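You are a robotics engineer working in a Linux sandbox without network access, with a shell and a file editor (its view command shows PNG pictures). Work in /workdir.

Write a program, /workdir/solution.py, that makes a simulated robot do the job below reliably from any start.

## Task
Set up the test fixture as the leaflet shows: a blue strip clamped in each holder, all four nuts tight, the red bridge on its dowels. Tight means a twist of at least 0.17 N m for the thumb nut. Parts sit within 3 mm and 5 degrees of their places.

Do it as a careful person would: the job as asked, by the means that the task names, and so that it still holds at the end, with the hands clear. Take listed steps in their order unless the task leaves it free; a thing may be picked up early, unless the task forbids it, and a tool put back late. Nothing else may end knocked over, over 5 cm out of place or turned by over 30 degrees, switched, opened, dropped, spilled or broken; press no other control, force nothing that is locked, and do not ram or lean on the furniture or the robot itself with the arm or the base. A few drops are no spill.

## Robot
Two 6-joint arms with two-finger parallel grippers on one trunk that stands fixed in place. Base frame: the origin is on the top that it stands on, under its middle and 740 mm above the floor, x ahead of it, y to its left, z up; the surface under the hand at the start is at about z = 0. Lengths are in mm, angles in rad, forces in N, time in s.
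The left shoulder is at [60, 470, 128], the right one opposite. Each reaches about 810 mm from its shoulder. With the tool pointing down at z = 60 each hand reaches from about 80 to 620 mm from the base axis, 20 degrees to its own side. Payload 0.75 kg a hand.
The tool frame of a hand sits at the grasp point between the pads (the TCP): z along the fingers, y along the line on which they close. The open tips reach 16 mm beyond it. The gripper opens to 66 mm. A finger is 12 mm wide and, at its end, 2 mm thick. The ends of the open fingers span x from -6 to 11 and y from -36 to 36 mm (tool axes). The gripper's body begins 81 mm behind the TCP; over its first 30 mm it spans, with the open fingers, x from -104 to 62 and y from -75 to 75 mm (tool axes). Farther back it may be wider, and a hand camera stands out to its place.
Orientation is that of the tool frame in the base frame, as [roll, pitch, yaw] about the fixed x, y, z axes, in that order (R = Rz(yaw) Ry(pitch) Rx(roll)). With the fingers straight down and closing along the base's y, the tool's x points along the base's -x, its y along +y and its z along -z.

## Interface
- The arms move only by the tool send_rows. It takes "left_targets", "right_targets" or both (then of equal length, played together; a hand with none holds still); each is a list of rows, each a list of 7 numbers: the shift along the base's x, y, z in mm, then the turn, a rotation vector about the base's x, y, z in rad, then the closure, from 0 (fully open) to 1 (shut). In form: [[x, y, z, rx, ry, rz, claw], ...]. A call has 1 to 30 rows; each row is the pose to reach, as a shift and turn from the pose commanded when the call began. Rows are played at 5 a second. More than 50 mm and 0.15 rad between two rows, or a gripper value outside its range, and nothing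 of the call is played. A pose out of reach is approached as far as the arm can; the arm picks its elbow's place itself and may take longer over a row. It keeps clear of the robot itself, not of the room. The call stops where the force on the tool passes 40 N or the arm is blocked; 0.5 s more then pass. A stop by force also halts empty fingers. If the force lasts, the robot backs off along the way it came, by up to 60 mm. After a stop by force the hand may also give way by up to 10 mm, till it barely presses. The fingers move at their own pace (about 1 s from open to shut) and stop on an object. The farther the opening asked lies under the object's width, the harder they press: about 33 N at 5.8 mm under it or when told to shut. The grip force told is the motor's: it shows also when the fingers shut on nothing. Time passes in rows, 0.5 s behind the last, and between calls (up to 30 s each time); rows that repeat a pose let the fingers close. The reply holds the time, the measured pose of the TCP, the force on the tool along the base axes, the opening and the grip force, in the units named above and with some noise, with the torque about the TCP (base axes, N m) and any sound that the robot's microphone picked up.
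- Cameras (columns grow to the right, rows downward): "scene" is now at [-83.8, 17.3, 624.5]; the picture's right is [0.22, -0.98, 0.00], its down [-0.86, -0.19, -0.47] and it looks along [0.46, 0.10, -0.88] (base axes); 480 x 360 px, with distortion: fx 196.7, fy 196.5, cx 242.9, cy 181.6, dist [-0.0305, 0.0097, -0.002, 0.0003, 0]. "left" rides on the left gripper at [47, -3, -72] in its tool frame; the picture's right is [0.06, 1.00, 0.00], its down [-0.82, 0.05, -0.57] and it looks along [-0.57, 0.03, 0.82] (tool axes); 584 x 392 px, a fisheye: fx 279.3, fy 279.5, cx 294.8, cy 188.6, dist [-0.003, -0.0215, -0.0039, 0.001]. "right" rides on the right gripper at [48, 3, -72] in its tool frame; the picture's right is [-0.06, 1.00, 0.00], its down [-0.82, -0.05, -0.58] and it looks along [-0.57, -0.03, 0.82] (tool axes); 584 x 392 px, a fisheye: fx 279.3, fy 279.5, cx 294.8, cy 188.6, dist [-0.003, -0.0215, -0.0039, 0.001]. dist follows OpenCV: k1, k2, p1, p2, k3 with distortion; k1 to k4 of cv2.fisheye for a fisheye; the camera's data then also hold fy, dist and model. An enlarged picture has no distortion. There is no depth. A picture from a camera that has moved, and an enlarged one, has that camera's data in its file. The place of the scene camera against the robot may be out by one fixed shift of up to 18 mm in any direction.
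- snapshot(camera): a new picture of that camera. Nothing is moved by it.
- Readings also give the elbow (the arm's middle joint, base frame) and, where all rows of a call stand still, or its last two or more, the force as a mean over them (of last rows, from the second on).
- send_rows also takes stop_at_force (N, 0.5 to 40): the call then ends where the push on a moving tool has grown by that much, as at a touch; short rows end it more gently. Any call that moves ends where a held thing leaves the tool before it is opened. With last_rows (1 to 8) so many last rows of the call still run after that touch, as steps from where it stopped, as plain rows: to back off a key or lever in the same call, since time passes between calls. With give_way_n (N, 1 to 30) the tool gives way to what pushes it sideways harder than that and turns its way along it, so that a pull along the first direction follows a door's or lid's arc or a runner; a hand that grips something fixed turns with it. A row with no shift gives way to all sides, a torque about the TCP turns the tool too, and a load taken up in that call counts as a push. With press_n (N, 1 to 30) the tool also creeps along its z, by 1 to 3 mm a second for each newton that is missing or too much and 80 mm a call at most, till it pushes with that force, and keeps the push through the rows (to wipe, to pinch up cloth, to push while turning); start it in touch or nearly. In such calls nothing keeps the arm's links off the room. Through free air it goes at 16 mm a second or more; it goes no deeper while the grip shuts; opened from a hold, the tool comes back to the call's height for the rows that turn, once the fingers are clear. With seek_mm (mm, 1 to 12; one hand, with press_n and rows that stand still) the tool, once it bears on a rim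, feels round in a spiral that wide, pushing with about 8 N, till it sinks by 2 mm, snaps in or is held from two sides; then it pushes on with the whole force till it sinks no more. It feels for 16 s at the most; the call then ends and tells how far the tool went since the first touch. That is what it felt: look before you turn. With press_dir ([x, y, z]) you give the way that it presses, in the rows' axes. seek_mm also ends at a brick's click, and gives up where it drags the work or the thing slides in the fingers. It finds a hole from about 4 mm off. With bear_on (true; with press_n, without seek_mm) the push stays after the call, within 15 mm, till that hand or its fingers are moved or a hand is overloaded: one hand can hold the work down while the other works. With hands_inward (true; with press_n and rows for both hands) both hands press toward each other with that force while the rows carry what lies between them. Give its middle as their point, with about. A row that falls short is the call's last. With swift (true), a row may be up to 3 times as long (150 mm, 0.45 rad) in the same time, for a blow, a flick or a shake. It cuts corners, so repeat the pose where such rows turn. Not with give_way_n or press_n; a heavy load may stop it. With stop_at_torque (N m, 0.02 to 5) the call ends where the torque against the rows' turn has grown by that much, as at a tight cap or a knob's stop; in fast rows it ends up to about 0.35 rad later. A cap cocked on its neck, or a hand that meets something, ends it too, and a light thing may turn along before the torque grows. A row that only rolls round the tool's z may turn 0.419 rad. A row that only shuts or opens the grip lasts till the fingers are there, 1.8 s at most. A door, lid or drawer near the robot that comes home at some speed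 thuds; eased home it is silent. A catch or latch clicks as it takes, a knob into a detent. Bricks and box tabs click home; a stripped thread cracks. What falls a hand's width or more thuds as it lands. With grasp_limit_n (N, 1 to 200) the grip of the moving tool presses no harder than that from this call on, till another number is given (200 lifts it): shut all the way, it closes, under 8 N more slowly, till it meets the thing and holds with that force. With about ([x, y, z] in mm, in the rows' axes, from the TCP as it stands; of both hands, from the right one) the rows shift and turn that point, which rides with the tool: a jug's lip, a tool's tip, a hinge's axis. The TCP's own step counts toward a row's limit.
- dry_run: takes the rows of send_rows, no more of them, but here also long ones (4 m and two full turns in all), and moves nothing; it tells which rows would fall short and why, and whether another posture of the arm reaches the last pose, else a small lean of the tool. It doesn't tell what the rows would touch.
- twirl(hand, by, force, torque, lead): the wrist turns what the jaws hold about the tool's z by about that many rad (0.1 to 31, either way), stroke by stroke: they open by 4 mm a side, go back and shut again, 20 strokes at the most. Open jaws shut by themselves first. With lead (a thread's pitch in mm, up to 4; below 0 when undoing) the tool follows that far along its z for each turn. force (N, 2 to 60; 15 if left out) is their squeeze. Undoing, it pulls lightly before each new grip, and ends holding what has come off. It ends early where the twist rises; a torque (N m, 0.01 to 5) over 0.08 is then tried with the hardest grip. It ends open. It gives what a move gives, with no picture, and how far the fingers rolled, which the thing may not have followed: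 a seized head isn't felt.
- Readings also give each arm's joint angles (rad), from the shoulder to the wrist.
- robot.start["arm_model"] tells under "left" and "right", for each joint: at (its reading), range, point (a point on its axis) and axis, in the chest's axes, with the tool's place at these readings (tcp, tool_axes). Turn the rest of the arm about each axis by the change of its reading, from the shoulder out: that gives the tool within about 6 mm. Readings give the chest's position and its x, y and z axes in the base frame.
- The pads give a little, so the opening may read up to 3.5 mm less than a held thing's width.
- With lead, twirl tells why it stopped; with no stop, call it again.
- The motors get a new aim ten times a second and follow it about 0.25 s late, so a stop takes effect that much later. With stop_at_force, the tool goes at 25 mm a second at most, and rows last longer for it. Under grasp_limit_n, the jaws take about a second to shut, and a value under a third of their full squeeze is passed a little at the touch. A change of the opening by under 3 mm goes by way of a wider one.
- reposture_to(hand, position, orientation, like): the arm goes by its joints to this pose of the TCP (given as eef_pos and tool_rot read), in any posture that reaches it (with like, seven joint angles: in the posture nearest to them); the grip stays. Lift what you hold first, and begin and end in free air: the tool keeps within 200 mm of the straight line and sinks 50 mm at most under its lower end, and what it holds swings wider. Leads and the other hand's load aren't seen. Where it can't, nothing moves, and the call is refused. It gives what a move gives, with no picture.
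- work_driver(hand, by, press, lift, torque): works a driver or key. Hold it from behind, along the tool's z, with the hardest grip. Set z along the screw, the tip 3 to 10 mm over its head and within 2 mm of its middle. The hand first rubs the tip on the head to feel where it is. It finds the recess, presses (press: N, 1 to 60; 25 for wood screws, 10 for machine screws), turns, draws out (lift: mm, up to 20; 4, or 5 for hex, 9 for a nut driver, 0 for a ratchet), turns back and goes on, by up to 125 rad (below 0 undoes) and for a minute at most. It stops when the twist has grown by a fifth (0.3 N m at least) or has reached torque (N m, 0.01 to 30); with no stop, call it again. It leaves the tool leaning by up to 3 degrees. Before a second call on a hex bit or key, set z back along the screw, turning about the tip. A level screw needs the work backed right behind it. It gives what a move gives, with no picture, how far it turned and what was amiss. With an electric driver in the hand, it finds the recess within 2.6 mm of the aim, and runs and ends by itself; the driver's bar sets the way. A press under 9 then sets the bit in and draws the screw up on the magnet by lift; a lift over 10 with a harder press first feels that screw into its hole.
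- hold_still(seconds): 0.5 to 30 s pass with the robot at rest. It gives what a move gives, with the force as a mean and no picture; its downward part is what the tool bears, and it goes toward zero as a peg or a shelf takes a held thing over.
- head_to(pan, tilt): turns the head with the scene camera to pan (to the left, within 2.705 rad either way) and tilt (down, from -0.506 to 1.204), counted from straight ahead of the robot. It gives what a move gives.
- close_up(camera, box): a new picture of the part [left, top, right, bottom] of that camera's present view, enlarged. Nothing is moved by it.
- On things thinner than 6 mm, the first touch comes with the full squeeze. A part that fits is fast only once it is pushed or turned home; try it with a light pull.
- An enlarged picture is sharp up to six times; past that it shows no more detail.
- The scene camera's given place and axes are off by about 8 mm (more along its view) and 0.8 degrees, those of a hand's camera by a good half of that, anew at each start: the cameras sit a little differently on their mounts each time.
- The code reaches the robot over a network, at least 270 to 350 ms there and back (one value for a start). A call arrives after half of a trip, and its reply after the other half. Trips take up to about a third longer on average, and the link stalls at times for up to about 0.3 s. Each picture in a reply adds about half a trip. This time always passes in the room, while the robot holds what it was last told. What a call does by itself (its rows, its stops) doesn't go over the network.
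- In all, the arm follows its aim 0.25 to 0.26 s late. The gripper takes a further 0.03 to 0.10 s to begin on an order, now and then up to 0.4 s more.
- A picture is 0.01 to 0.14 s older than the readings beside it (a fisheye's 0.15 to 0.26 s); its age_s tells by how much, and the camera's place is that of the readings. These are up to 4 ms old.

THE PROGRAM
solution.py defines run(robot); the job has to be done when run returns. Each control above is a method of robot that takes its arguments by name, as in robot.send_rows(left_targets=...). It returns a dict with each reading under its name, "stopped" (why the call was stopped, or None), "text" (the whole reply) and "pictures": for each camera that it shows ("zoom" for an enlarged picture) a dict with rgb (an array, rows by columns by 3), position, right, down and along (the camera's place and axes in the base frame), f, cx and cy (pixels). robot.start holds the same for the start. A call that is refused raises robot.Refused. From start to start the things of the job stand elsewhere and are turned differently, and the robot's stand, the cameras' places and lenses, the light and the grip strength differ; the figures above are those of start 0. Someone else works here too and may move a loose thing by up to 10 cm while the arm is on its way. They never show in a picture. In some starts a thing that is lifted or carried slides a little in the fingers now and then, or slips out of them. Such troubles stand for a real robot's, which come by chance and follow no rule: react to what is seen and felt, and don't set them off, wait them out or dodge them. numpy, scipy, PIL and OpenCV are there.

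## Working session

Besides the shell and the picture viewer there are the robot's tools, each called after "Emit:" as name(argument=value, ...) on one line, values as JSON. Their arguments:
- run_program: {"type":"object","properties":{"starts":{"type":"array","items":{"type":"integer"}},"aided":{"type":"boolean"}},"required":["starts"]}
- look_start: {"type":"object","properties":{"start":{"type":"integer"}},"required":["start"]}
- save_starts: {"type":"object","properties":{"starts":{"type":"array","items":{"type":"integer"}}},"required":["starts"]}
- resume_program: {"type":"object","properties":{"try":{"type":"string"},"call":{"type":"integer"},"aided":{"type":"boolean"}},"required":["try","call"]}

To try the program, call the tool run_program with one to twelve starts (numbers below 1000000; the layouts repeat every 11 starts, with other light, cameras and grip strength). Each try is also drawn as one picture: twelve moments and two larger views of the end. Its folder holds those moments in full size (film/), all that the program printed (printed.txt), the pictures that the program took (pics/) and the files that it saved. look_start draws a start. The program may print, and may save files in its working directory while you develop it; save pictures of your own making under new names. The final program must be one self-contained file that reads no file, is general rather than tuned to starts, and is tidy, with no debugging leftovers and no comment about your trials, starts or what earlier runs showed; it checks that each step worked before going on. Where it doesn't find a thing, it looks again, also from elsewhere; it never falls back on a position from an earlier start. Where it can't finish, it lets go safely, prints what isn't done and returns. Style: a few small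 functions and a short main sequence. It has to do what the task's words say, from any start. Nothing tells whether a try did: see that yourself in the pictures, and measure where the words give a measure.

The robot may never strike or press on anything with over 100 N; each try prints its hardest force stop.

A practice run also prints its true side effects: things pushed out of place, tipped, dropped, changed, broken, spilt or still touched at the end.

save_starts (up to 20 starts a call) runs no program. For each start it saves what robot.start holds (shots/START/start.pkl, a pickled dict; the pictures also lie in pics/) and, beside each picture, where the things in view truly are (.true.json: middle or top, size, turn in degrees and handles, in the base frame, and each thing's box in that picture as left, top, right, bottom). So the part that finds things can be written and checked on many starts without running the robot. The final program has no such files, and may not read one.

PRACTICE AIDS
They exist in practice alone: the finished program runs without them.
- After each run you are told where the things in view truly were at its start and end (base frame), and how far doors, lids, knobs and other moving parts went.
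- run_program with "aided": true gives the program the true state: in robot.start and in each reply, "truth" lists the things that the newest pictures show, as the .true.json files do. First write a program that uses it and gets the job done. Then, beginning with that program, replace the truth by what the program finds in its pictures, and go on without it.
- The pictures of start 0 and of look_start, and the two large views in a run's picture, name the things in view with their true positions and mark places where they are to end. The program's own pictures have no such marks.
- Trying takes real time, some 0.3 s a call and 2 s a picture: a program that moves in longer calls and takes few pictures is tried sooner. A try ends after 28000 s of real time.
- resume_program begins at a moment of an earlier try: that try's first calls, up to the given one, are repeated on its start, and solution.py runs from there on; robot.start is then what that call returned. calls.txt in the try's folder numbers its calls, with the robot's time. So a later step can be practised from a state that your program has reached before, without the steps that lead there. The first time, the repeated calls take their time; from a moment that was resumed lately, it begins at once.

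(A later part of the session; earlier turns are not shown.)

```bash
cd /workdir && grep -v "^ *$" runs/007_start2/printed.txt | cut -c1-220 | sed -n 1,230p
```

```text
  #1 close_up find_plate>look
  #2 close_up find_plate>look
      fit base plate score 0.46 size 3151 d [ 1.2   0.03  2.06 -2.11  5.63 -0.84] at [115.2   -0.97   2.06]
      fit base plate score 0.74 size 3011 d [ 10.76  -5.57 -24.07  -0.2    0.14  -0.08] at [124.76  -6.57 -24.07]
  #3 close_up survey>look
  #4 close_up survey>look
      fit strip holder score 0.56 size 756 d [ 0.05 -0.32  0.42 -0.23 -0.17  0.  ] at [ 181.05 -194.32    0.42]
      fit strip holder score 0.56 size 714 d [-0.33  0.02  0.31 -0.07 -0.3  -0.42] at [ 263.67 -277.98    0.31]
      fit strip holder score 0.14 size 761 d [ 0.43 -0.03  0.24 -0.   -0.   -0.15] at [ 163.43 -270.03    0.24]
      fit strip holder score 0.29 size 308 d [ 0.16 -0.12  0.33 -0.   -0.01  0.18] at [ 364.16 -285.12    0.33]
      fit clamp disc score 0.75 size 140 d [-0.21  0.16 -0.1   0.01 -0.   -0.01] at [207.79 319.16   3.9 ]
      fit clamp disc score 0.74 size 140 d [-0.1   0.06 -0.15  0.01 -0.    0.  ] at [214.9  379.06   3.85]
      fit clamp disc score 0.73 size 138 d [ 0.28  0.22  0.4  -0.    0.   -0.  ] at [193.28 199.22   4.4 ]
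      fit clamp disc score 0.74 size 139 d [-0.3   0.26 -0.15  0.   -0.   -0.  ] at [200.7  259.26   3.85]
      fit clamp disc score 0.44 size 134 d [ 0.1   0.18  0.5   0.02 -0.07 -0.02] at [278.1  373.18   4.5 ]
      fit clamp disc score 0.44 size 133 d [ 0.4  -0.39  0.03  0.   -0.03  0.  ] at [264.4  254.61   4.03]
      fit clamp disc score 0.34 size 159 d [ 0.97 -3.56  3.32  0.07  0.01  0.  ] at [  23.97 -218.56    7.32]
      fit bridge score 0.81 size 323 d [ 0.2   0.42 -0.65 -0.1   0.02  0.95] at [-29.8  114.42  -0.65]
      fit bridge score 0.39 size 325 d [-0.12  0.03 -0.14 -0.01 -0.03  0.85] at [-21.12 139.03  -0.14]
      fit bridge score 0.40 size 322 d [ 0.13 -0.23 -0.21  0.01 -0.01  0.9 ] at [-38.87  88.77  -0.21]
      fit thumb nut score 0.77 size 102 d [-0.1  -0.2  -0.35  0.   -0.   -0.01] at [273.9  311.8    3.65]
      fit thumb nut score 0.76 size 101 d [-0.25 -0.2  -0.45  0.   -0.   -0.  ] at [266.75 251.8    3.55]
      fit thumb nut score 0.78 size 103 d [-0.01 -0.21 -0.31  0.01 -0.01  0.01] at [280.99 371.79   3.69]
      fit thumb nut score 0.72 size 101 d [-0.41 -0.14 -0.48 -0.    0.   -0.  ] at [259.59 191.86   3.52]
      fit thumb nut score 0.45 size 104 d [ 1.48  2.75  4.75 -0.06 -0.01  0.01] at [264.48 302.75   8.75]
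      fit thumb nut score 0.35 size 121 d [ 1.12 -0.91  1.01 -0.06 -0.03 -0.01] at [  17.12 -217.91    5.01]
      fit thumb nut score 0.22 size 106 d [ 0.41  1.53 -0.4  -0.02  0.01  0.  ] at [ 232.41 -193.47    3.6 ]
      fit thumb nut score 0.27 size 101 d [ 0.06  0.38 -0.22 -0.    0.01 -0.  ] at [ 315.06 -281.62    3.78]
      fit thumb nut score 0.24 size 111 d [ 0.53  1.   -0.07  0.02 -0.   -0.  ] at [ 131.53 -192.      3.93]
      fit strip score 0.41 size 199 d [-0.09  0.18  0.11 -0.05 -0.02  1.11] at [282.91 219.18  20.11]
      fit strip score 0.38 size 198 d [ 0.96 -0.09  1.68  0.08 -0.1  -2.52] at [279.96 187.91  21.68]
      fit strip score 0.34 size 199 d [-0.25  0.42  0.14 -0.04 -0.01  1.15] at [287.75 261.42  20.14]
      fit strip score 0.32 size 199 d [ 1.86 -0.25  2.91 -0.01 -0.1  -0.21] at [282.86 201.75  22.91]
      fit strip score 0.45 size 201 d [10.73 -1.53 14.14 -0.03  0.09  1.23] at [296.73 243.47  34.14]
      fit strip score 0.42 size 207 d [-3.24  1.62 -0.68 -0.03 -0.01 -1.48] at [205.76 399.62  19.32]
      fit strip score 0.62 size 232 d [-0.41 -0.53  0.38  0.06  0.03  0.72] at [  31.59 -240.53   20.38]
      fit strip score 0.60 size 235 d [-0.48 -0.07  0.57  0.03  0.    0.75] at [  12.52 -194.07   20.57]
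      fit strip score 0.45 size 239 d [-0.25 -0.4  -0.19  0.03  0.02  0.22] at [  -2.25 -200.4    19.81]
  #5 t26 move>send r [-225.4  423.9  -28.1] -> [170.8 -48.9 172.5] [-0.5 -0.1 40.3] F [-3.1, -13.0, -4.8] gap 65.9 0.1 
  #6 close_up calibrate>look
      fit fingers score 0.50 size 705 d [ 1.37  0.31 -6.28  0.27  0.15 -0.22] at [172.17 -48.59 166.22]
      fit base plate score 0.69 size 2756 d [ 7.27  4.02 -4.72 -0.81 -2.67  2.05] at [132.03  -2.55  -4.72]
True True [-0.   -0.   -0.    0.05  0.    0.03  0.46  2.61 -5.83  0.    0.   -0.01  7.73 -9.86  0.13]
  #7 t30 move>send r [ 14.7  30.4 -14.4] -> [183.9 -27.6 160.9] [  1.4  -0.  125.4] F [-2.2, -11.7, -1.5] gap 65.9 0.0 
  #8 close_up calibrate>look
      fit fingers score 0.48 size 705 d [ 0.35  0.7  -0.35  0.01  0.1   0.09] at [184.2  -26.91 160.53]
      fit base plate score 0.68 size 2725 d [-0.2  -1.8  -0.2  -0.96  0.2  -0.09] at [124.56  -8.37  -0.2 ]
True True [ -0.    -0.    -0.     0.05  -0.     0.03   1.26   2.79  -6.08   0.    -0.    -0.01   7.88 -12.     0.1 ]
  #9 t36 move>send r [-34.   22.2 -10.6] -> [151.5  -5.8 149.5] [-1.9 -0.4  0.8] F [-2.7, -17.6, -5.4] gap 65.9 0.1 
  #10 close_up calibrate>look
      fit fingers score 0.49 size 704 d [-0.42 -0.23  0.12  0.01  0.03  0.04] at [151.06  -6.   149.58]
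      fit base plate score 0.72 size 3448 d [-0.82  0.47  0.4   0.27 -0.36 -0.06] at [123.94  -6.1    0.4 ]
True True [ -0.01  -0.    -0.     0.05  -0.     0.02   1.59   2.78  -5.91   0.    -0.01  -0.01   7.39 -10.83   0.06]
===== strip holder [ 181.05 -194.32    0.42]
  #11 dry every row is in reach
  #12 t40 move>send r [  31.  -190.2  -18.7] -> [ 183.  -192.2  131.7] [-0.5 -0.  -1.6] F [4.8, 11.3, 2.0] gap 65.9 0.1 
  #13 t42 move>send r [  0.4  -2.  -41.8] -> [ 183.2 -193.8   95.1] [ 0.6 -0.4 -1.8] F [0.5, 2.5, 5.4] gap 65.9 0.2 
  #14 close_up pick>look
      fit strip holder score 0.76 size 1334 d [ 0.56 -0.   -0.58 -0.05 -0.74  0.36] at [ 184.61 -193.32   -0.58]
      fit strip holder score 0.62 size 889 d [-0.22 -1.52 -0.01  0.09 -0.18  2.49] at [ 266.83 -276.84   -0.01]
      fit strip holder score 0.23 size 965 d [-0.13  0.17  1.35  0.   -0.82  0.44] at [ 284.92 -195.15    1.35]
  #15 t46 move>send r [  3.2   0.7 -48.1] -> [ 187.2 -194.2   47.3] [ 0.1 -0.8 -0.9] F [0.0, 2.2, 6.4] gap 51.9 0.1 
  #16 close_up pick>look
      fit strip holder score 0.73 size 1535 d [-0.15 -0.04  0.27  0.1  -0.04  0.07] at [ 184.46 -193.36   -0.31]
  #17 t50 nudge>send r [ -0.4   0.6 -24. ] -> [ 188.1 -192.8   23.4] [ 0.1 -0.4 -1. ] F [0.9, 1.8, 5.6] gap 51.9 0.1 
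  #18 t52 nudge>send r [-0.5 -0.4 -3.6] -> [ 187.  -193.3   18.6] [-0.2  0.2 -0.9] F [2.4, 3.5, 4.1] gap 51.9 0.0 
  #19 t53 grip>send r [0. 0. 0.] -> [ 186.9 -193.2   18.4] [-0.2  0.2 -0.8] F [1.4, 3.2, 4.0] gap 35.6 32.9 
  #20 t56 move>send r [  2.1  -0.5 113.1] -> [ 186.  -197.8  119.3] [-2.   0.8 -1. ] F [-0.4, 0.5, -13.9] gap 35.6 32.8 
  #21 t58 move>send r [ 0.1 -0.  12.2] -> [ 185.5 -197.4  131.8] [-2.   0.9 -0.9] F [2.0, 4.0, -12.3] gap 35.6 32.9 
  #22 t60 move>send r [-58.1 140.7  -0.8] -> [128.9 -59.5 134.6] [ 0.6  0.2 -0.6] F [-1.7, -14.6, -8.0] gap 35.6 33.0 
  #23 t62 move>send r [ -1.7   0.8 -41.7] -> [128.3 -56.2  97.4] [ 0.3  0.5 -1. ] F [-0.5, -0.2, -0.1] gap 35.6 33.1 
  #24 close_up see_held>look
      fit base plate score 0.73 size 1241 d [ 0.73 -0.49  0.42  0.03 -0.12  0.17] at [125.49  -7.07   0.42]
      fit strip holder score 0.71 size 1629 d [ 0.04 -0.11  0.95  0.12  0.33 -0.2 ] at [124.47 -55.7   78.56]
  #25 t66 nudge>send r [ -0.3  -1.9 -11.9] -> [127.3 -57.1  85.2] [ 0.2  0.7 -0.7] F [0.4, 2.0, 2.0] gap 35.6 32.6 
  #26 t67 nudge>send r [ 0.  -0.9 -1.8] -> [128.1 -58.   82.8] [ 0.1  0.3 -0.4] F [0.8, 2.6, 0.4] gap 35.6 32.7 
  #27 t68 nudge>send r [-0.5 -0.3 -0. ] -> [127.6 -59.5  80.3] [-0.6  0.4 -0.1] F [0.0, -2.6, -3.8] gap 35.6 32.7 
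  #28 t69 nudge>send r [-0.2  0.7  1.7] -> [126.8 -60.   80.1] [-0.7  0.4 -0.1] F [-0.4, -4.1, -5.2] gap 35.6 33.1 
  #29 t70 nudge>send r [0.3 1.1 1.9] -> [126.7 -59.9  80.1] [-0.7  0.4 -0.7] F [-0.4, -2.4, -5.2] gap 35.6 33.0 
  #30 t72 nudge>send r [0.4 1.  1.9] -> [127.  -59.2  80.4] [-0.5  0.4 -0.2] F [-0.2, 0.7, -5.4] gap 35.6 33.1 
  #31 t73 nudge>send r [0.3 0.5 1.6] -> [127.  -59.1  80.6] [-0.5  0.4 -0.2] F [-0.5, -4.5, -8.9] gap 35.6 33.5 
  #32 t74 nudge>send r [0.3 0.4 1.4] -> [125.8 -58.5  80.9] [-0.4  0.9 -0.5] F [-0.2, -3.3, -9.8] gap 35.6 32.9 
  #33 close_up see_held>look
      fit base plate score 0.72 size 1038 d [-0.69  0.22  0.45  0.17 -0.12 -0.03] at [124.07  -6.35   0.45]
      fit strip holder score 0.71 size 1628 d [ 0.18  0.26 -0.1   0.07 -0.37  0.01] at [123.31 -58.68  62.06]
  #34 t77 nudge>send r [ 0.6  0.  -3. ] -> [128.3 -57.6  81.4] [ 0.   0.8 -0.5] F [0.4, 0.5, -6.0] gap 35.6 32.4 
    [ 1.09  1.15 40.75  0.26 -0.05 -0.11] 3.7 [ 0.4  0.5 -6. ]
  #35 t79 nudge>send r [-0.8 -0.7 -3. ] -> [128.6 -56.8  80. ] [ 0.4  0.7 -0.5] F [1.1, 8.2, -1.5] gap 35.6 33.1 
    [ 1.39  2.07 39.35  0.66 -0.17 -0.13] 5.3 [ 1.1  8.2 -1.5]
  #36 t80 nudge>send r [-0.9 -1.3 -3. ] -> [128.5 -57.2  79.8] [ 0.3  0.8 -0.5] F [-1.3, -2.9, -3.6] gap 35.6 33.2 
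    [ 1.24  1.65 39.17  0.54 -0.05 -0.13] 8.1 [-1.3 -2.9 -3.6]
  #37 t82 nudge>send r [-0.8 -1.  -3. ] -> [128.1 -58.1  78.2] [ 0.2  0.8 -0.5] F [0.5, 3.2, 0.0] gap 35.6 33.0 
    [ 0.84  0.71 37.56  0.43 -0.06 -0.14] 9.5 [0.5 3.2 0. ]
  #38 t83 nudge>send r [-0.6 -0.4 -3. ] -> [128.1 -59.1  74.7] [-0.2  0.9 -0.3] F [-0.1, -4.9, -3.4] gap 35.6 33.2 
    [ 0.81 -0.41 34.06  0.04  0.04  0.12] 9.0 [-0.1 -4.9 -3.4]
  #39 t85 nudge>send r [-0.3  0.1 -3. ] -> [126.8 -59.2  72.2] [-0.6  0.9 -0.3] F [0.0, -4.3, -0.9] gap 35.6 33.2 
    [-0.5  -0.66 31.64 -0.37  0.03  0.12] 9.6 [ 0.  -4.3 -0.9]
  #40 t86 nudge>send r [ 0.1  0.2 -3. ] -> [127.2 -58.1  70.7] [-0.3  0.9 -0.4] F [0.5, 1.0, 1.2] gap 35.6 32.7 
    [-0.05  0.54 30.05 -0.09  0.03 -0.01] 11.0 [0.5 1.  1.2]
  #41 close_up see_held>look
      fit base plate score 0.68 size 1001 d [ 0.09 -0.13  0.2   0.16 -0.08 -0.  ] at [124.85  -6.7    0.2 ]
      fit strip holder score 0.70 size 1630 d [-0.09 -0.04  0.1   0.01  0.35  0.  ] at [123.99 -58.    52.09]
  #42 t89 nudge>send r [0.1 0.  7.7] -> [126.9 -59.6  69.9] [-0.8  1.  -0.4] F [0.2, -1.1, -9.2] gap 35.6 32.9 
  #43 t90 grip>send r [0. 0. 0.] -> [126.5 -60.2  71.1] [-1.2  1.  -0.4] F [-1.2, -4.3, -5.1] gap 44.7 0.0 
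  #44 t92 move>send r [ 0.4  0.1 40. ] -> [126.5 -60.8 106.7] [-1.5  0.9 -0.1] F [0.9, 0.5, -8.0] gap 44.7 0.1 
  #45 close_up place>look
      fit base plate score 0.71 size 1602 d [ 0.7   0.03 -0.05 -0.02 -0.09  0.01] at [125.46  -6.54  -0.05]
      fit strip holder score 0.66 size 1328 d [-0.4  -0.45 -0.67 -0.14 -0.97 -0.6 ] at [123.82 -59.02  21.33]
seated strip holder [-0.4  -0.45 -0.67 -0.14 -0.96 -0.6 ] 0.6554608081087887
===== strip holder [ 263.67 -277.98    0.31]
  #46 dry every row is in reach
  #47 t96 move>send r [ 0.2  0.1 23.3] -> [125.7 -60.4 129.7] [-1.3  0.9 -0.1] F [0.5, 0.7, -8.8] gap 65.4 0.1 
  #48 t99 move>send r [ 139.8 -221.6    0.6] -> [ 267.  -274.1  143.5] [ 1.1  0.2 -4.2] F [5.8, 8.1, 1.9] gap 65.4 0.1 
  #49 t101 move>send r [ -1.   -3.5 -53.4] -> [ 266.4 -278.    95.1] [ 0.9 -0.9 -4.9] F [0.8, 0.7, 5.8] gap 65.4 0.1 
  #50 close_up pick>look
      fit strip holder score 0.76 size 1335 d [ 0.04 -0.01 -1.19 -0.19 -0.78 -0.29] at [ 266.71 -275.99   -1.19]
      fit strip holder score 0.20 size 953 d [ 0.38 -0.31 -0.8   0.   -0.12  0.09] at [ 367.05 -283.29   -0.8 ]
  #51 t105 move>send r [  2.3   2.5 -48.6] -> [ 268.3 -276.3   45.3] [-0.  -0.7 -4.7] F [2.3, 1.1, 5.9] gap 51.8 0.1 
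  #52 close_up pick>look
      fit strip holder score 0.72 size 1536 d [ 0.2   0.27  0.33 -0.12 -0.01  0.04] at [ 266.91 -275.72   -0.86]
  #53 t108 nudge>send r [  0.6   0.6 -22.7] -> [ 270.2 -274.6   22.9] [-0.4 -0.4 -3.9] F [0.9, 1.7, 5.5] gap 51.8 0.1 
  #54 t110 nudge>send r [-0.3 -1.  -3.7] -> [ 269.9 -275.2   19.8] [-0.2 -0.3 -4. ] F [1.1, 2.4, 5.0] gap 51.8 0.1 
  #55 t111 nudge>send r [-0.1 -0.6 -1. ] -> [ 269.5 -276.2   18.6] [ 0.1  0.2 -4.5] F [1.0, 1.4, 5.6] gap 51.8 0.1 
  #56 t113 grip>send r [0. 0. 0.] -> [ 269.8 -276.2   18.4] [ 0.4  0.3 -4.4] F [-2.1, -1.4, 3.9] gap 35.5 32.8 
  #57 t115 move>send r [  2.1  -1.4 113. ] -> [ 265.9 -280.   116.7] [-1.4  1.8 -4.4] F [0.5, 1.4, -12.6] gap 35.5 32.7 
  #58 t117 move>send r [ 0.2 -0.1 14.7] -> [ 267.  -279.5  131.7] [-1.4  1.8 -4.4] F [0.2, 1.6, -13.8] gap 35.5 33.0 
  #59 t121 move>send r [-138.4  335.3   -0.7] -> [132.1  50.8 129.7] [ 0.2 -0.7 -0.5] F [-3.2, -24.1, -10.8] gap 35.5 32.3 
  #60 t122 move>send r [ -3.5   0.4 -15.1] -> [127.4  52.8 121.2] [ 0.6  0.6 -0.8] F [-0.3, 2.9, 0.8] gap 35.5 32.9 
  #61 close_up see_held>look
      fit base plate score 0.63 size 2567 d [-2.23 -1.09 -0.18  0.17 -0.18 -0.27] at [122.53  -7.66  -0.18]
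      fit strip holder score 0.70 size 1658 d [ 0.08 -0.02  1.1  -0.3  -0.05 -0.11] at [126.37  53.93 103.1 ]
  #62 t126 nudge>send r [ -0.6  -1.8 -14.1] -> [128.9  51.5 101.1] [ 0.3  1.  -0.8] F [1.5, 11.8, -0.6] gap 35.5 32.7 
  #63 close_up see_held>look
      fit base plate score 0.63 size 2368 d [-0.03 -0.06  0.09  0.19 -0.25 -0.02] at [124.74  -6.63   0.09]
      fit strip holder score 0.72 size 1659 d [-0.17 -0.16  0.05  0.07  0.11  0.06] at [125.58  51.47  82.77]
  #64 t128 nudge>send r [-0.2 -0.1 -3. ] -> [129.2  51.4  98.4] [ 0.2  1.1 -0.7] F [1.2, 10.3, -0.7] gap 35.5 33.2 
    [ 0.41 -0.05 36.07 -0.23  0.31 -0.19] 0.3 [ 1.2 10.3 -0.7]
  #65 t130 nudge>send r [-0.2  0.  -3. ] -> [129.8  51.3  95.7] [ 0.4  0.7 -0.5] F [1.0, 8.7, -0.7] gap 35.5 32.6 
    [ 1.13 -0.16 33.38 -0.11 -0.04  0.06] 0.6 [ 1.   8.7 -0.7]
  #66 t131 nudge>send r [-0.3  0.  -3. ] -> [129.6  51.4  93.1] [ 0.4  0.7 -0.5] F [2.0, 10.2, -1.7] gap 35.5 32.2 
    [ 0.84 -0.06 30.78 -0.11 -0.04  0.03] 1.0 [ 2.  10.2 -1.7]
  #67 t133 nudge>send r [-0.3  0.  -3. ] -> [129.6  51.1  90.6] [ 0.4  0.7 -0.4] F [2.0, 10.3, 0.0] gap 35.5 32.8 
    [ 0.85 -0.36 28.28 -0.11 -0.05  0.12] 1.5 [ 2.  10.3  0. ]
  #68 t134 nudge>send r [-0.3  0.1 -3. ] -> [129.8  51.   87.6] [ 0.4  0.7 -0.5] F [0.2, 9.5, -0.7] gap 35.5 33.0 
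    [ 1.06 -0.44 25.28 -0.05 -0.05  0.03] 1.5 [ 0.2  9.5 -0.7]
  #69 t135 nudge>send r [-0.3  0.1 -3. ] -> [129.1  50.9  85.4] [ 0.4  0.7 -0.5] F [2.0, 10.0, -0.5] gap 35.5 32.6 
    [ 0.37 -0.53 23.08 -0.05 -0.05  0.06] 2.3 [ 2.  10.  -0.5]
  #70 t137 nudge>send r [-0.1  0.1 -3. ] -> [128.8  51.   82.7] [ 0.6  0.6 -0.6] F [1.5, 7.6, 0.0] gap 35.5 32.3 
    [ 0.11 -0.36 20.37  0.17 -0.12 -0.03] 2.6 [1.5 7.6 0. ]
  #71 t138 nudge>send r [-0.   0.1 -3. ] -> [128.7  50.9  80.1] [ 0.6  0.6 -0.6] F [1.6, 7.5, -0.4] gap 35.5 32.3 
    [ 0.03 -0.46 17.78  0.16 -0.12 -0.06] 3.0 [ 1.6  7.5 -0.4]
  #72 t140 nudge>send r [-0.   0.1 -3. ] -> [128.9  51.   78.4] [ 0.7  0.6 -0.6] F [1.9, 6.6, 0.1] gap 35.5 32.9 
    [ 0.24 -0.34 16.08  0.23 -0.13 -0.02] 4.3 [1.9 6.6 0.1]
  #73 t141 nudge>send r [-0.1  0.1 -3. ] -> [128.9  51.   75.9] [ 0.8  0.6 -0.6] F [0.8, 5.4, 0.4] gap 35.5 33.1 
    [ 0.28 -0.31 13.57  0.35 -0.19 -0.05] 4.8 [0.8 5.4 0.4]
  #74 t143 nudge>send r [-0.1  0.1 -3. ] -> [128.3  50.8  73.3] [ 0.7  1.  -0.5] F [-0.3, -7.3, -3.7] gap 35.5 33.3 
    [-0.46 -0.51 10.98  0.18  0.26  0.05] 5.2 [-0.3 -7.3 -3.7]
  #75 t144 nudge>send r [ 0.1  0.2 -3. ] -> [128.3  52.1  72.5] [ 1.   0.9 -0.5] F [0.4, 2.0, 1.7] gap 35.5 32.8 
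    [-0.48  0.87 10.17  0.47  0.15  0.04] 7.4 [0.4 2.  1.7]
  #76 t145 nudge>send r [ 0.1 -0.2 -3. ] -> [128.3  52.   68.8] [ 0.7  1.  -0.4] F [-0.4, -3.0, -0.9] gap 35.5 32.4 
    [-0.51  0.59  6.49  0.18  0.26  0.14] 6.7 [-0.4 -3.  -0.9]
  #77 t147 nudge>send r [ 0.1 -0.2 -3. ] -> [128.2  51.8  66.6] [ 0.7  1.  -0.4] F [-0.5, 3.2, -0.1] gap 35.5 32.9 
    [-0.6   0.39  4.29  0.18  0.26  0.12] 7.5 [-0.5  3.2 -0.1]
  #78 t148 nudge>send r [ 0.1 -0.1 -3. ] -> [128.   51.1  63.6] [ 0.7  1.  -0.5] F [0.4, 2.3, 0.2] gap 35.5 32.7 
    [-0.79 -0.3   1.28  0.18  0.25  0.08] 7.5 [0.4 2.3 0.2]
  #79 t149 nudge>send r [ 0.2  0.1 -3. ] -> [128.2  51.2  62.7] [ 0.5  0.8 -0.5] F [0.7, -4.7, 2.9] gap 35.5 32.8 
    [-0.52 -0.17  0.42  0.06  0.02  0.08] 9.7 [ 0.7 -4.7  2.9]
  #80 t151 nudge>send r [ 0.1  0.1 -3. ] -> [128.2  51.2  62.8] [ 0.5  0.8 -0.5] F [0.2, 3.5, 9.9] gap 35.5 32.8 
    [-0.52 -0.17  0.52  0.06  0.02  0.08] 12.8 [0.2 3.5 9.9]
  #81 close_up see_held>look
      fit base plate score 0.58 size 1533 d [-0.02  0.14  0.51 -0.07  0.2   0.27] at [124.75  -6.43   0.51]
      fit strip holder score 0.64 size 1656 d [-0.    0.11 -0.37  0.04 -0.15 -0.01] at [125.02  51.26  43.66]
  #82 t154 nudge>send r [0.1 0.  8.9] -> [128.4  50.8  62.3] [ 0.3  0.6 -0.5] F [-1.7, -19.6, -6.9] gap 35.5 33.0 
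  #83 t155 grip>send r [0. 0. 0.] -> [128.4  50.8  62.4] [ 0.3  0.6 -0.5] F [-1.0, -5.3, -0.9] gap 44.5 0.0 
  #84 t158 move>send r [ 0.2 -0.  40. ] -> [128.4  49.9  88.5] [-1.1  0.9 -0.7] F [0.6, 1.4, -6.2] gap 44.5 0.0 
  #85 close_up place>look
      fit base plate score 0.60 size 2452 d [ 0.33  0.2  -0.11 -0.   -0.17 -0.16] at [125.09  -6.37  -0.11]
      fit strip holder score 0.66 size 1463 d [-0.49 -0.65 -0.1  -0.13 -0.08  0.15] at [124.88  50.78  43.9 ]
seated strip holder [-0.49 -0.65 -0.1  -0.13 -0.08  0.15] 0.6581941517014609
===== strip [  12.52 -194.07   20.57]
  #86 dry every row is in reach
  #87 t161 move>send r [ 0.   0.  41.4] -> [128.6  52.5 132.4] [-0.8  0.9 -0.4] F [0.6, -1.8, -6.9] gap 65.9 0.0 
  #88 t164 move>send r [  16.8 -246.    -1.4] -> [ 139.1 -190.2  147.6] [ 1.5  0.3 22.2] F [2.5, 10.7, 2.4] gap 65.9 0.1 
  #89 t166 move>send r [-123.7   -1.1  -17.3] -> [  16.9 -194.8  135.3] [ 0.8 -0.7 22.7] F [1.1, -0.1, 4.1] gap 65.9 0.1 
  #90 t168 move>send r [ -2.    1.7 -31.4] -> [  14.7 -191.9  105.6] [ 0.  -0.  22.5] F [-0.8, 1.9, 5.4] gap 65.9 0.1 
  #91 close_up pick>look
      fit strip score 0.83 size 374 d [ 0.16 -0.26  0.12 -0.02  0.04  0.74] at [  13.68 -194.34   20.12]
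      fit strip score 0.80 size 487 d [ 0.8  -0.79 -1.16  0.04 -0.16  1.25] at [  33.32 -240.86   18.84]
      fit strip score 0.51 size 358 d [-0.03 -0.17  0.45 -0.01  0.02  0.57] at [  -5.51 -202.25   20.45]
      fit strip score 0.53 size 503 d [ 0.51 -0.92 -2.28 -0.1  -0.02  1.  ] at [  15.03 -249.     17.72]
  #92 t172 move>send r [  0.9  -1.5 -44.1] -> [  16.6 -194.5   61. ] [-0.1  0.1 22.4] F [-1.0, 1.8, 5.1] gap 34.9 0.1 
  #93 close_up pick>look
      fit strip score 0.84 size 401 d [-0.21  0.12  0.27 -0.06  0.12  0.01] at [  13.47 -194.21   20.38]
  #94 t175 nudge>send r [ -0.9   0.9 -23.1] -> [  16.5 -193.1   38.1] [ 0.3  0.1 22.9] F [-0.3, 3.2, 6.0] gap 34.9 0.1 
  #95 t176 nudge>send r [-0.3  0.1 -3.6] -> [  16.6 -192.8   34.2] [-0.1  0.2 22.4] F [0.3, 1.2, 4.5] gap 34.9 0.1 
  #96 t178 grip>send r [0. 0. 0.] -> [  16.4 -192.4   33.7] [ 0.1 -0.  22.2] F [-0.3, 1.1, 8.4] gap 17.9 32.6 
  #97 t180 move>send r [ 1.9  0.4 92.1] -> [  17.6 -197.9  116.3] [-1.7  0.2 22.1] F [-0.1, 0.0, -7.2] gap 17.9 32.6 
  #98 t182 move>send r [0.1 0.  9.3] -> [  17.7 -196.8  125.9] [-1.7  0.3 22. ] F [1.2, 0.9, -7.9] gap 17.9 33.0 
  #99 t184 move>send r [122.2  -1.3   0.1] -> [ 137.5 -197.   130.6] [-0.6  0.4 22.2] F [-2.0, -8.1, -4.3] gap 17.9 32.6 
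  #100 t186 move>send r [-13.4 139.1  -5.6] -> [129.4 -59.4 123.5] [-0.1 -0.4 -0.5] F [-1.1, -13.0, -3.7] gap 17.9 33.3 
  #101 t188 move>send r [ -2.9   0.8 -53.9] -> [126.3 -55.1  74.4] [ 0.5 -0.5 -0.8] F [0.8, 3.1, 5.0] gap 17.9 32.9 
  #102 close_up see_held>look
      fit base plate score 0.61 size 2122 d [-0.28 -0.29 -0.44 -0.01 -0.06  0.14] at [124.48  -6.86  -0.44]
      fit strip score 0.75 size 352 d [-1.71 -0.09  0.09  0.23 -1.3  -0.01] at [121.87 -54.83  61.36]
  #103 t191 nudge>send r [  1.8  -2.7 -12.3] -> [127.1 -56.6  62. ] [-0.2  0.7 -0.7] F [-0.9, -0.1, 2.5] gap 17.9 32.8 
  #104 t193 nudge>send r [ 1.5 -1.3 -1.3] -> [128.  -58.1  60.6] [-0.2  1.2 -0.6] F [0.2, 2.8, 3.5] gap 17.9 32.7 
  #105 t194 nudge>send r [ 0.9 -0.2  0. ] -> [128.1 -58.2  60.4] [-0.3  1.2 -0.6] F [-0.5, -2.3, 3.8] gap 17.9 32.6 
  #106 t195 nudge>send r [ 0.8 -0.1  0. ] -> [129.6 -58.5  60.2] [-0.3  1.2 -0.6] F [-1.2, -2.5, 1.4] gap 17.9 33.0 
  #107 close_up see_held>look
      fit base plate score 0.59 size 1855 d [ 0.19  0.11  0.31  0.11  0.01 -0.04] at [124.95  -6.47   0.31]
      fit strip score 0.69 size 352 d [-1.35  0.03  0.7   0.2  -1.58 -0.01] at [123.08 -58.71  47.35]
  #108 t198 nudge>send r [ 1.  -0.1 -3.2] -> [131.3 -59.   57.8] [-0.4  2.1 -0.5] F [-1.1, -0.5, 3.6] gap 17.9 33.2 
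    [ 0.6  -0.6   6.12  0.02 -0.57  0.15] 0.9 [-1.1 -0.5  3.6]
  #109 t199 nudge>send r [-0.4  0.3 -3.1] -> [131.4 -58.3  56.4] [-0.3  2.  -0.5] F [-1.0, -2.2, 6.7] gap 17.9 32.9 
    [ 0.67  0.1   4.69  0.13 -0.68  0.14] 2.5 [-1.  -2.2  6.7]
  #110 t201 nudge>send r [-0.4 -0.1 -3.1] -> [131.7 -57.8  53.9] [-0.3  2.6 -0.8] F [-0.5, 0.7, 10.8] gap 17.9 32.8 
    [ 0.8   0.66  2.28  0.19 -0.07 -0.16] 3.0 [-0.5  0.7 10.8]
  #111 t202 nudge>send r [-0.3 -0.2 -3. ] -> [131.7 -57.8  53.8] [-0.1  2.7 -0.8] F [1.0, 2.9, 16.0] gap 17.9 33.0 
    [ 0.8   0.71  2.22  0.31  0.04 -0.17] 5.9 [ 1.   2.9 16. ]
  #112 t204 nudge>send r [-0.3 -0.2 -3. ] -> [131.6 -57.4  53.7] [ 0.1  2.6 -0.7] F [0.2, -0.7, 20.4] gap 17.9 32.9 
    [ 0.77  1.14  2.09  0.59 -0.08 -0.08] 8.8 [ 0.2 -0.7 20.4]
  #113 t205 nudge>send r [-0.2 -0.3 -3. ] -> [131.6 -57.4  53.7] [ 0.3  2.6 -0.7] F [-2.2, -11.0, 18.5] gap 17.9 33.0 
    [ 0.78  1.17  2.1   0.71 -0.08 -0.08] 11.8 [ -2.2 -11.   18.5]
  #114 close_up see_held>look
      fit base plate score 0.61 size 1961 d [-0.02  0.43 -0.17 -0.29 -0.07  0.08] at [124.74  -6.14  -0.17]
      fit strip score 0.64 size 342 d [-1.48  0.27  1.78  0.2  -6.31  0.04] at [123.5  -57.6   43.04]
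  #115 t208 nudge>send r [ 0.1 -0.   8.3] -> [131.6 -57.9  53.7] [ 0.1  2.8 -0.7] F [-0.8, -8.4, 6.6] gap 17.9 33.2 
  #116 t210 grip>send r [0. 0. 0.] -> [131.4 -58.8  50.6] [-0.4  2.8 -0.7] F [0.7, 0.1, 2.9] gap 28.0 0.1 
  #117 t212 move>send r [ 0.5 -0.  40.1] -> [130.1 -62.4  76.9] [-2.5  3.3 -0.6] F [0.4, -0.5, -7.7] gap 28.0 0.0 
  #118 close_up place>look
```

```bash
cd /workdir && for s in 2 4 5; do echo == $s; grep -E "=====|TROUBLE|seated|Traceback|Error" runs/007_start$s/printed.txt | cut -c1-170; done; grep -n "dry" runs/007_start4/printed.txt | grep -v "every row" | cut -c1-260 | head -20
```

```text
== 2
===== strip holder [ 181.05 -194.32    0.42]
seated strip holder [-0.4  -0.45 -0.67 -0.14 -0.96 -0.6 ] 0.6554608081087887
===== strip holder [ 263.67 -277.98    0.31]
seated strip holder [-0.49 -0.65 -0.1  -0.13 -0.08  0.15] 0.6581941517014609
===== strip [  12.52 -194.07   20.57]
seated strip [-0.74 -0.12  4.79  0.84 -5.51 -0.17] 0.705702684785264
===== strip [  31.59 -240.53   20.38]
seated strip [ 0.18  0.57  0.86 -0.   -0.75  0.33] 0.7848656499981483
===== clamp disc [193.28 199.22   4.4 ]
seated clamp disc [-0.16  0.25 -0.12 -0.2   0.82 -0.01] 0.628399347462923
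===== clamp disc [200.7  259.26   3.85]
seated clamp disc [ 0.84 -0.59 -1.02  0.02  3.74 -0.01] 0.7113337649777792
===== clamp disc [207.79 319.16   3.9 ]
seated clamp disc [-0.18 -0.21 -0.52 -0.01  1.29 -0.01] 0.7267785274022164
===== clamp disc [214.9  379.06   3.85]
seated clamp disc [ 0.19  0.25 -0.2   0.27  1.11  0.  ] 0.7435738921563015
===== thumb nut [259.59 191.86   3.52]
seated thumb nut [-0.35 -0.24  4.92  0.37  0.49 -0.22] 0.7099772735864154
===== thumb nut [266.75 251.8    3.55]
seated thumb nut [-0.1   0.62  3.41  0.69  0.4  -0.15] 0.7558010087936828
===== thumb nut [273.9  311.8    3.65]
seated thumb nut [-0.27 -0.78  4.43 -0.56  0.8   0.  ] 0.768982709427632
===== thumb nut [280.99 371.79   3.69]
seated thumb nut [-0.43 -0.55  2.81 -0.14 -0.17 -0.17] 0.7129279274914476
===== bridge [-29.8  114.42  -0.65]
seated bridge [0.17 0.31 0.53 0.51 0.1  0.16] 0.8738330293833434
== 4
===== strip holder [ 54.52 217.21  -0.22]
seated strip holder [0.02 0.18 0.21 0.09 0.38 0.06] 0.7060894007419057
===== strip holder [ 81.45 303.25   0.37]
TROUBLE the fingers missed it
===== strip [240.32 248.03  20.33]
seated strip [ 2.93  0.18  0.6  -0.09 -2.85  0.26] 0.8533730015847626
===== strip [240.73 297.97  20.55]
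seated strip [  0.21   2.   -14.73  -0.85   1.78  -0.89] 0.9281853099181584
===== clamp disc [ 121.49 -150.52    3.96]
seated clamp disc [-0.49 -4.75 -0.61 -0.52 -0.28  0.03] 0.29407862761646997
===== clamp disc [ 116.77 -210.61    3.91]
seated clamp disc [-0.52  0.43  0.1   0.47 -2.44 -0.02] 0.7598417277222133
===== clamp disc [ 112.02 -270.89    3.94]
seated clamp disc [-2.27 -2.18 -2.21  0.3  -0.63  0.02] 0.3208354492590323
===== clamp disc [ 107.19 -331.16    4.09]
seated clamp disc [-4.5   0.25 -2.09  0.86 -1.77  0.02] 0.40296800871931765
===== thumb nut [  56.07 -145.53    3.96]
seated thumb nut [ 2.04 -0.31  2.01  0.3  -1.02  0.01] 0.8323465814037723
===== thumb nut [  51.02 -205.36    4.19]
seated thumb nut [ 0.24 -0.9   3.53  0.08 -0.45 -0.02] 0.7754405323129038
===== thumb nut [  46.13 -265.69    3.75]
seated thumb nut [ 0.58 -0.46  3.97 -0.12  0.22 -0.01] 0.8234665863865035
===== thumb nut [  41.27 -325.97    3.9 ]
seated thumb nut [-0.8  -0.63  3.3  -0.61  0.1  -0.11] 0.6968284224156388
===== bridge [ 271.22 -160.54    0.08]
TROUBLE it is not where it was
== 5
===== strip holder [ 74.83 220.06  -1.67]
seated strip holder [ 0.38 -0.78  0.36  0.01  0.25 -0.02] 0.6926208002378448
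===== strip holder [ 69.53 340.39  -0.23]
TROUBLE it is out of reach
===== strip [244.73 256.64   3.57]
seated strip [ 2.67  0.27  0.64 -0.12 -2.9   0.1 ] 0.8159718848586907
===== strip [252.94 269.3   16.15]
seated strip [  0.12  -0.35 -14.85  -0.11   1.52   0.1 ] 0.9059813830777694
===== clamp disc [ 113.97 -143.24    4.8 ]
seated clamp disc [-1.28 -3.15  1.31 -0.11 -1.02 -0.02] 0.26999563267711507
===== clamp disc [ 108.21 -203.16    4.69]
seated clamp disc [ 0.08 -0.75 -0.34  0.3  -0.93 -0.  ] 0.7028127911380229
===== clamp disc [ 102.4  -263.31    4.62]
seated clamp disc [-4.58 -0.94 -3.41  0.86  0.26 -0.03] 0.38659940732289505
===== clamp disc [  96.63 -323.56    4.17]
seated clamp disc [-3.65 -1.25 -1.69  1.05 -3.37 -0.02] 0.3895607672802326
===== thumb nut [  48.97 -137.3     3.7 ]
seated thumb nut [-0.08 -1.11  4.77 -0.41 -0.48  0.04] 0.7177468936569323
===== thumb nut [  42.81 -197.1     3.79]
Traceback (most recent call last):
```

```bash
cd /workdir && n=$(grep -n "===== thumb nut" runs/007_start2/printed.txt | head -1 | cut -d: -f1); sed -n "$((n+18)),$((n+130))p" runs/007_start2/printed.txt | grep -v -E "^(left_|right_|chest|head|time|left joints|right joints)" | cut -c1-330 | head -70
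```

```text
  #328 t563 move>send l [ -1.4   0.4 111.4] -> [262.3 195.7 122.7] [ -0.1   1.3 -54.2] F [0.5, -1.2, -6.8] gap 23.4 33.3 
  #329 t564 move>send l [-0.1  0.   8.3] -> [262.8 195.7 131. ] [ -0.1   1.3 -54.2] F [0.6, -0.7, -7.1] gap 23.4 32.8 
  #330 t568 move>send l [-184.1 -252.2    0.4] -> [ 75.  -59.4 134.5] [  0.9  -1.3 -34.9] F [-1.3, 18.5, -5.7] gap 23.4 32.8 
  #331 t570 move>send l [ -0.8   0.7 -41.9] -> [ 73.4 -60.   96.1] [  0.2  -0.2 -34.2] F [0.3, -2.8, 4.9] gap 23.4 32.5 
  #332 close_up see_held>look
      fit base plate score 0.59 size 3034 d [ 1.57 -0.   -0.77 -0.32 -0.05  0.  ] at [126.33  -6.58  -0.77]
      fit thumb nut score 0.67 size 301 d [ 1.18  0.5   0.29 -0.36  0.07 -0.  ] at [ 73.35 -59.49  78.08]
  #333 t573 nudge>send l [  0.6   0.8 -11.5] -> [ 73.6 -58.7  86.2] [  0.2  -0.  -34.1] F [0.2, -1.8, 3.5] gap 23.4 32.7 
  #334 t574 nudge>send l [-0.4 -0.  -2.5] -> [ 73.5 -58.4  83.6] [  0.3   0.  -34.2] F [-0.2, -2.4, 4.5] gap 23.4 32.8 
  #335 t575 nudge>send l [-0.4 -0.2  0. ] -> [ 72.3 -58.2  82.5] [  0.2   0.5 -34.3] F [-0.4, 2.5, 2.4] gap 23.4 32.8 
  #336 t576 nudge>send l [ 0.5 -0.3 -0. ] -> [ 73.5 -57.   80.4] [  0.8   0.5 -34.3] F [-1.1, 14.8, -2.0] gap 23.4 32.7 
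  #337 t578 nudge>send l [-0.3 -1.2  1.8] -> [ 73.5 -58.6  81.1] [  1.    0.6 -34.2] F [-0.9, 17.6, -2.6] gap 23.4 32.8 
  #338 t579 nudge>send l [-0.4 -0.1  1.1] -> [ 73.4 -59.1  81.1] [  0.7   0.5 -34.7] F [-0.1, 2.4, -0.4] gap 23.4 32.7 
  #339 close_up see_held>look
      fit base plate score 0.61 size 2399 d [ 1.57 -0.53  0.62 -0.23 -1.03 -0.37] at [126.33  -7.11   0.62]
      fit thumb nut score 0.71 size 320 d [-0.24 -0.33  1.19  0.54 -0.35 -0.01] at [ 73.77 -58.53  63.54]
  #340 t582 nudge>send l [ 0.3  0.5 -3.1] -> [ 73.8 -59.4  74. ] [  0.1   0.4 -34.5] F [0.7, -20.5, 2.7] gap 23.2 32.7 
    [ 0.39 -1.02  5.51  0.31 -0.04 -0.1 ] 0 [  0.7 -20.5   2.7]
  #341 t583 nudge>send l [-0.1  0.3 -3. ] -> [ 73.8 -59.2  74. ] [ -0.2   0.3 -34.5] F [-0.3, -17.1, 5.6] gap 23.2 33.1 
    [ 0.38 -1.01  5.43 -0.02 -0.02 -0.1 ] 2.9 [ -0.3 -17.1   5.6]
  #342 t585 nudge>send l [-0.1  0.3 -3. ] -> [ 73.7 -59.2  73.9] [ -0.3   0.1 -34.5] F [0.9, -15.0, 7.2] gap 23.2 33.3 
    [ 0.39 -1.05  5.34 -0.18 -0.05 -0.1 ] 5.8 [  0.9 -15.    7.2]
  #343 t586 nudge>send l [-0.1  0.3 -3. ] -> [ 73.7 -59.2  73.9] [ -0.4   0.  -34.5] F [0.7, -12.6, 10.2] gap 23.2 33.0 
    [ 0.38 -1.11  5.36 -0.38 -0.04 -0.11] 8.9 [  0.7 -12.6  10.2]
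  #344 t588 nudge>send l [-0.1  0.3 -3. ] -> [ 73.7 -59.2  73.9] [ -0.6  -0.  -34.4] F [1.1, -11.8, 11.2] gap 23.2 33.3 
    [ 0.37 -1.14  5.37 -0.52 -0.02  0.01] 11.9 [  1.1 -11.8  11.2]
  #345 close_up see_held>look
      fit base plate score 0.60 size 2142 d [ 0.23 -0.26  0.37 -0.12 -0.49 -0.14] at [124.99  -6.84   0.37]
      fit thumb nut score 0.74 size 320 d [ 0.33 -0.32 -0.35  0.34  0.34 -0.01] at [ 75.06 -59.44  55.92]
  #346 t590 nudge>send l [-0.   0.1  8.3] -> [ 73.9 -58.6  73.7] [ -0.6   0.2 -34.1] F [-0.7, 6.7, -3.2] gap 23.2 32.8 
  #347 t665 run>place l [0 0 0] -> [ 73.1 -59.1  74.1] [  -0.1   -0.  -162.4] F [-0.4, -4.2, 2.9] gap 65.7 0.0  fingers rolled: 4.346 strokes: 6
fingers rolled: 4.346
strokes: 6 [-1.55 -1.86  5.55 -0.01  0.   -2.23]
  #348 close_up place>look
  #349 t743 run>place l [0 0 0] -> [ 71.5 -58.7  65.9] [ -1.4   0.4 174.5] F [0.2, -5.1, 3.2] gap 66.1 0.0  fingers rolled: 0.75 strokes: 3
fingers rolled: 0.75
strokes: 3 [-3.29 -0.82 -2.61  0.01  0.03 -2.64]
  #350 close_up place>look
  #351 t773 run>place l [0 0 0] -> [ 71.1 -59.2  66. ] [ -1.2   0.3 174.3] F [-0.1, -7.8, 3.0] gap 32.5 12.7 the arm has no room for the strokes fingers rolled: 0.052 strokes: 3 stopped: the arm has no room for the strokes
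fingers rolled: 0.052
strokes: 3
stopped: the arm has no room for the strokes [-3.75 -1.47 -2.5   0.01  0.02 -2.64]
  #352 close_up place>look
  #353 t776 grip>send l [0. 0. 0.] -> [ 70.8 -59.7  65.9] [ -0.9   0.1 174.4] F [0.0, -6.1, 1.4] gap 33.5 0.2 
  #354 t777 move>send l [-0.   0.3 40.1] -> [ 71.6 -58.   65.9] [ -1.4   0.4 174.4] F [-0.1, 7.9, -2.7] gap 33.7 0.1  left hand out of reach, approached as far as the arm can: row 1 (row 1: the arm would meet the robot's body; short by 3.0 mm and 0.0 rad)
  #355 close_up place>look
      fit base plate score 0.65 size 1990 d [-1.42  1.18  0.55 -0.2   0.38  0.21] at [123.34  -5.39   0.55]
      fit thumb nut score 0.71 size 355 d [-0.35 -0.24  4.92  0.37  0.49 -0.22] at [ 73.87 -58.28  55.92]
seated thumb nut [-0.35 -0.24  4.92  0.37  0.49 -0.22] 0.7099772735864154
```

```bash
cd /workdir && for s in 2 4 5; do echo == $s; grep -E "run>place" runs/007_start$s/printed.txt | cut -c1-250; done; tail -30 runs/007_start5/printed.txt | grep -v "^ *$" | cut -c1-250; grep -n "dry" runs/007_start5/printed.txt | grep -v "every row" | cut -c1-300 | head
```

```text
== 2
  #347 t665 run>place l [0 0 0] -> [ 73.1 -59.1  74.1] [  -0.1   -0.  -162.4] F [-0.4, -4.2, 2.9] gap 65.7 0.0  fingers rolled: 4.346 strokes: 6
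  #349 t743 run>place l [0 0 0] -> [ 71.5 -58.7  65.9] [ -1.4   0.4 174.5] F [0.2, -5.1, 3.2] gap 66.1 0.0  fingers rolled: 0.75 strokes: 3
  #351 t773 run>place l [0 0 0] -> [ 71.1 -59.2  66. ] [ -1.2   0.3 174.3] F [-0.1, -7.8, 3.0] gap 32.5 12.7 the arm has no room for the strokes fingers rolled: 0.052 strokes: 3 stopped: the arm has no room for the strokes
  #391 t879 run>place l [0 0 0] -> [174.1 -59.8  73. ] [ -1.3  -0.8 115.9] F [2.4, -12.1, 2.8] gap 23.6 13.0 the arm has no room for the strokes fingers rolled: 4.59 strokes: 6 stopped: the arm has no room for the strokes
  #426 t974 run>place l [0 0 0] -> [76.6 52.6 97.4] [   0.1    0.2 -113.4] F [0.1, -0.4, -0.1] gap 23.7 12.9 the arm has no room for the strokes fingers rolled: 2.426 strokes: 5 stopped: the arm has no room for the strokes
  #462 t1104 run>place l [0 0 0] -> [173.4  51.3  90.5] [ -0.5   0.3 138.3] F [2.2, -2.6, 0.0] gap 65.5 0.0  fingers rolled: 6.475 strokes: 5
  #464 t1168 run>place l [0 0 0] -> [174.6  46.9  94.7] [  0.    0.4 139.4] F [-0.2, 0.3, 2.2] gap 66.0 0.0  fingers rolled: 3.159 strokes: 4
  #466 t1239 run>place l [0 0 0] -> [175.7  47.8  88.7] [  -0.9    1.2 -164. ] F [-1.6, 4.9, 1.9] gap 27.1 15.7 the grip shut on nothing fingers rolled: 0.471 strokes: 2 stopped: the grip shut on nothing
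== 4
  #328 t566 run>place r [0 0 0] -> [185.3  96.1  93.9] [  0.7   0.4 -12.2] F [3.0, 11.8, 2.4] gap 0.1 19.8 the grip shut on nothing fingers rolled: 0.332 strokes: 1 stopped: the grip shut on nothing
  #363 t645 run>place r [0 0 0] -> [88.8 95.9 75.1] [ -0.7   0.6 -87.1] F [-1.4, -11.3, 1.2] gap 24.0 14.3 the arm has no room for the strokes fingers rolled: 1.798 strokes: 5 stopped: the arm has no room for the strokes
  #394 t732 run>place r [0 0 0] -> [190.1 -14.   93.9] [ -0.7  -0.5 -50.7] F [1.7, 0.3, 0.6] gap 24.0 13.8 the arm has no room for the strokes fingers rolled: 1.972 strokes: 5 stopped: the arm has no room for the strokes
  #430 t848 run>place r [0 0 0] -> [ 88.2 -12.1 103.8] [ -0.1   1.3 -61.5] F [1.4, 8.2, 1.1] gap 57.3 0.1  fingers rolled: 5.62 strokes: 7
  #432 t924 run>place r [0 0 0] -> [ 87.5  -8.8 107.1] [  0.3   0.9 -59.8] F [0.0, -1.4, 0.2] gap 66.1 0.1  fingers rolled: 5.236 strokes: 5
  #434 t995 run>place r [0 0 0] -> [88.  -9.1 91.2] [ -1.4   0.2 -88.7] F [0.6, 4.8, 3.6] gap 65.6 0.1  fingers rolled: 3.176 strokes: 4
== 5
  #323 t575 run>place r [0 0 0] -> [178.6  95.7  63.6] [ -0.8   0.3 -97.2] F [3.0, 14.1, 4.0] gap 21.6 12.5 the arm has no room for the strokes fingers rolled: 1.972 strokes: 5 stopped: the arm has no room for the strokes
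  #337 close_up pick>look
      fit thumb nut score 0.74 size 107 d [-0.16  0.11  0.24 -0.04  0.   -0.  ] at [  42.11 -195.75    3.9 ]
Traceback (most recent call last):
  File "solution.py", line 701, in run
    _run(_Spy(robot))
    ~~~~^^^^^^^^^^^^^
  File "solution.py", line 657, in run
    place(arm, bench, kind, bench.plate @ seat, pick(arm, bench, kind, part))
                                                ~~~~^^^^^^^^^^^^^^^^^^^^^^^^
  File "solution.py", line 578, in pick
    approach(arm, goal, lambda: misfit(kind, arm.true_pose(), goal) < .8)
    ~~~~~~~~^^^^^^^^^^^^^^^^^^^^^^^^^^^^^^^^^^^^^^^^^^^^^^^^^^^^^^^^^^^^^
  File "solution.py", line 560, in approach
    arm.nudge(goal, down=.85 * over if over > .5 else min(0, over + 1))
    ~~~~~~~~~^^^^^^^^^^^^^^^^^^^^^^^^^^^^^^^^^^^^^^^^^^^^^^^^^^^^^^^^^^
  File "solution.py", line 437, in nudge
    self.send([change * (k + 1) / count for k in range(count)])
    ~~~~~~~~~^^^^^^^^^^^^^^^^^^^^^^^^^^^^^^^^^^^^^^^^^^^^^^^^^^
  File "solution.py", line 424, in send
    self.reply = self.robot.send_rows(**self.targets([*rows, rows[-1]]), **options)
                 ~~~~~~~~~~~~~~~~~~~~^^^^^^^^^^^^^^^^^^^^^^^^^^^^^^^^^^^^^^^^^^^^^^
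  File "solution.py", line 688, in call
    r = getattr(s._r, name)(**k); _N[0] += 1
Refused: the rows must be a list of 1 to 30 entries
119:  #52 dry left hand would fall short: row 2 (row 2: the arm would meet the robot's body; short by 74.0 mm and 0.0 rad; no clear posture reaches the last pose from here)
120:  #53 dry left hand would fall short: row 2 (row 2: the arm would meet the robot's body; short by 74.0 mm and 0.0 rad; no clear posture reaches the last pose from here)
121:  #54 dry left hand would fall short: row 2 (row 2: the arm would meet the robot's body; short by 75.0 mm and 0.0 rad; no clear posture reaches the last pose from here)
122:  #55 dry left hand would fall short: row 2 (row 2: the arm would meet the robot's body; short by 71.0 mm and 0.0 rad; no clear posture reaches the last pose from here)
123:  #56 dry left hand would fall short: row 2 (row 2: the arm would meet the robot's body; short by 75.0 mm and 0.0 rad; no clear posture reaches the last pose from here)
124:  #57 dry left hand would fall short: row 2 (row 2: the arm would meet the robot's body; short by 65.0 mm and 0.0 rad; no clear posture reaches the last pose from here)
601:  #328 dry right hand would fall short: row 1, 2, 3 (row 1: joint 6 at its end (1 is at the shoulder); short by 289.0 mm and 2.985 rad; another posture of the arm reaches the last pose)
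602:  #329 dry right hand would fall short: row 1, 2, 3 (row 1: joint 6 at its end (1 is at the shoulder); short by 289.0 mm and 2.374 rad; another posture of the arm reaches the last pose)
```

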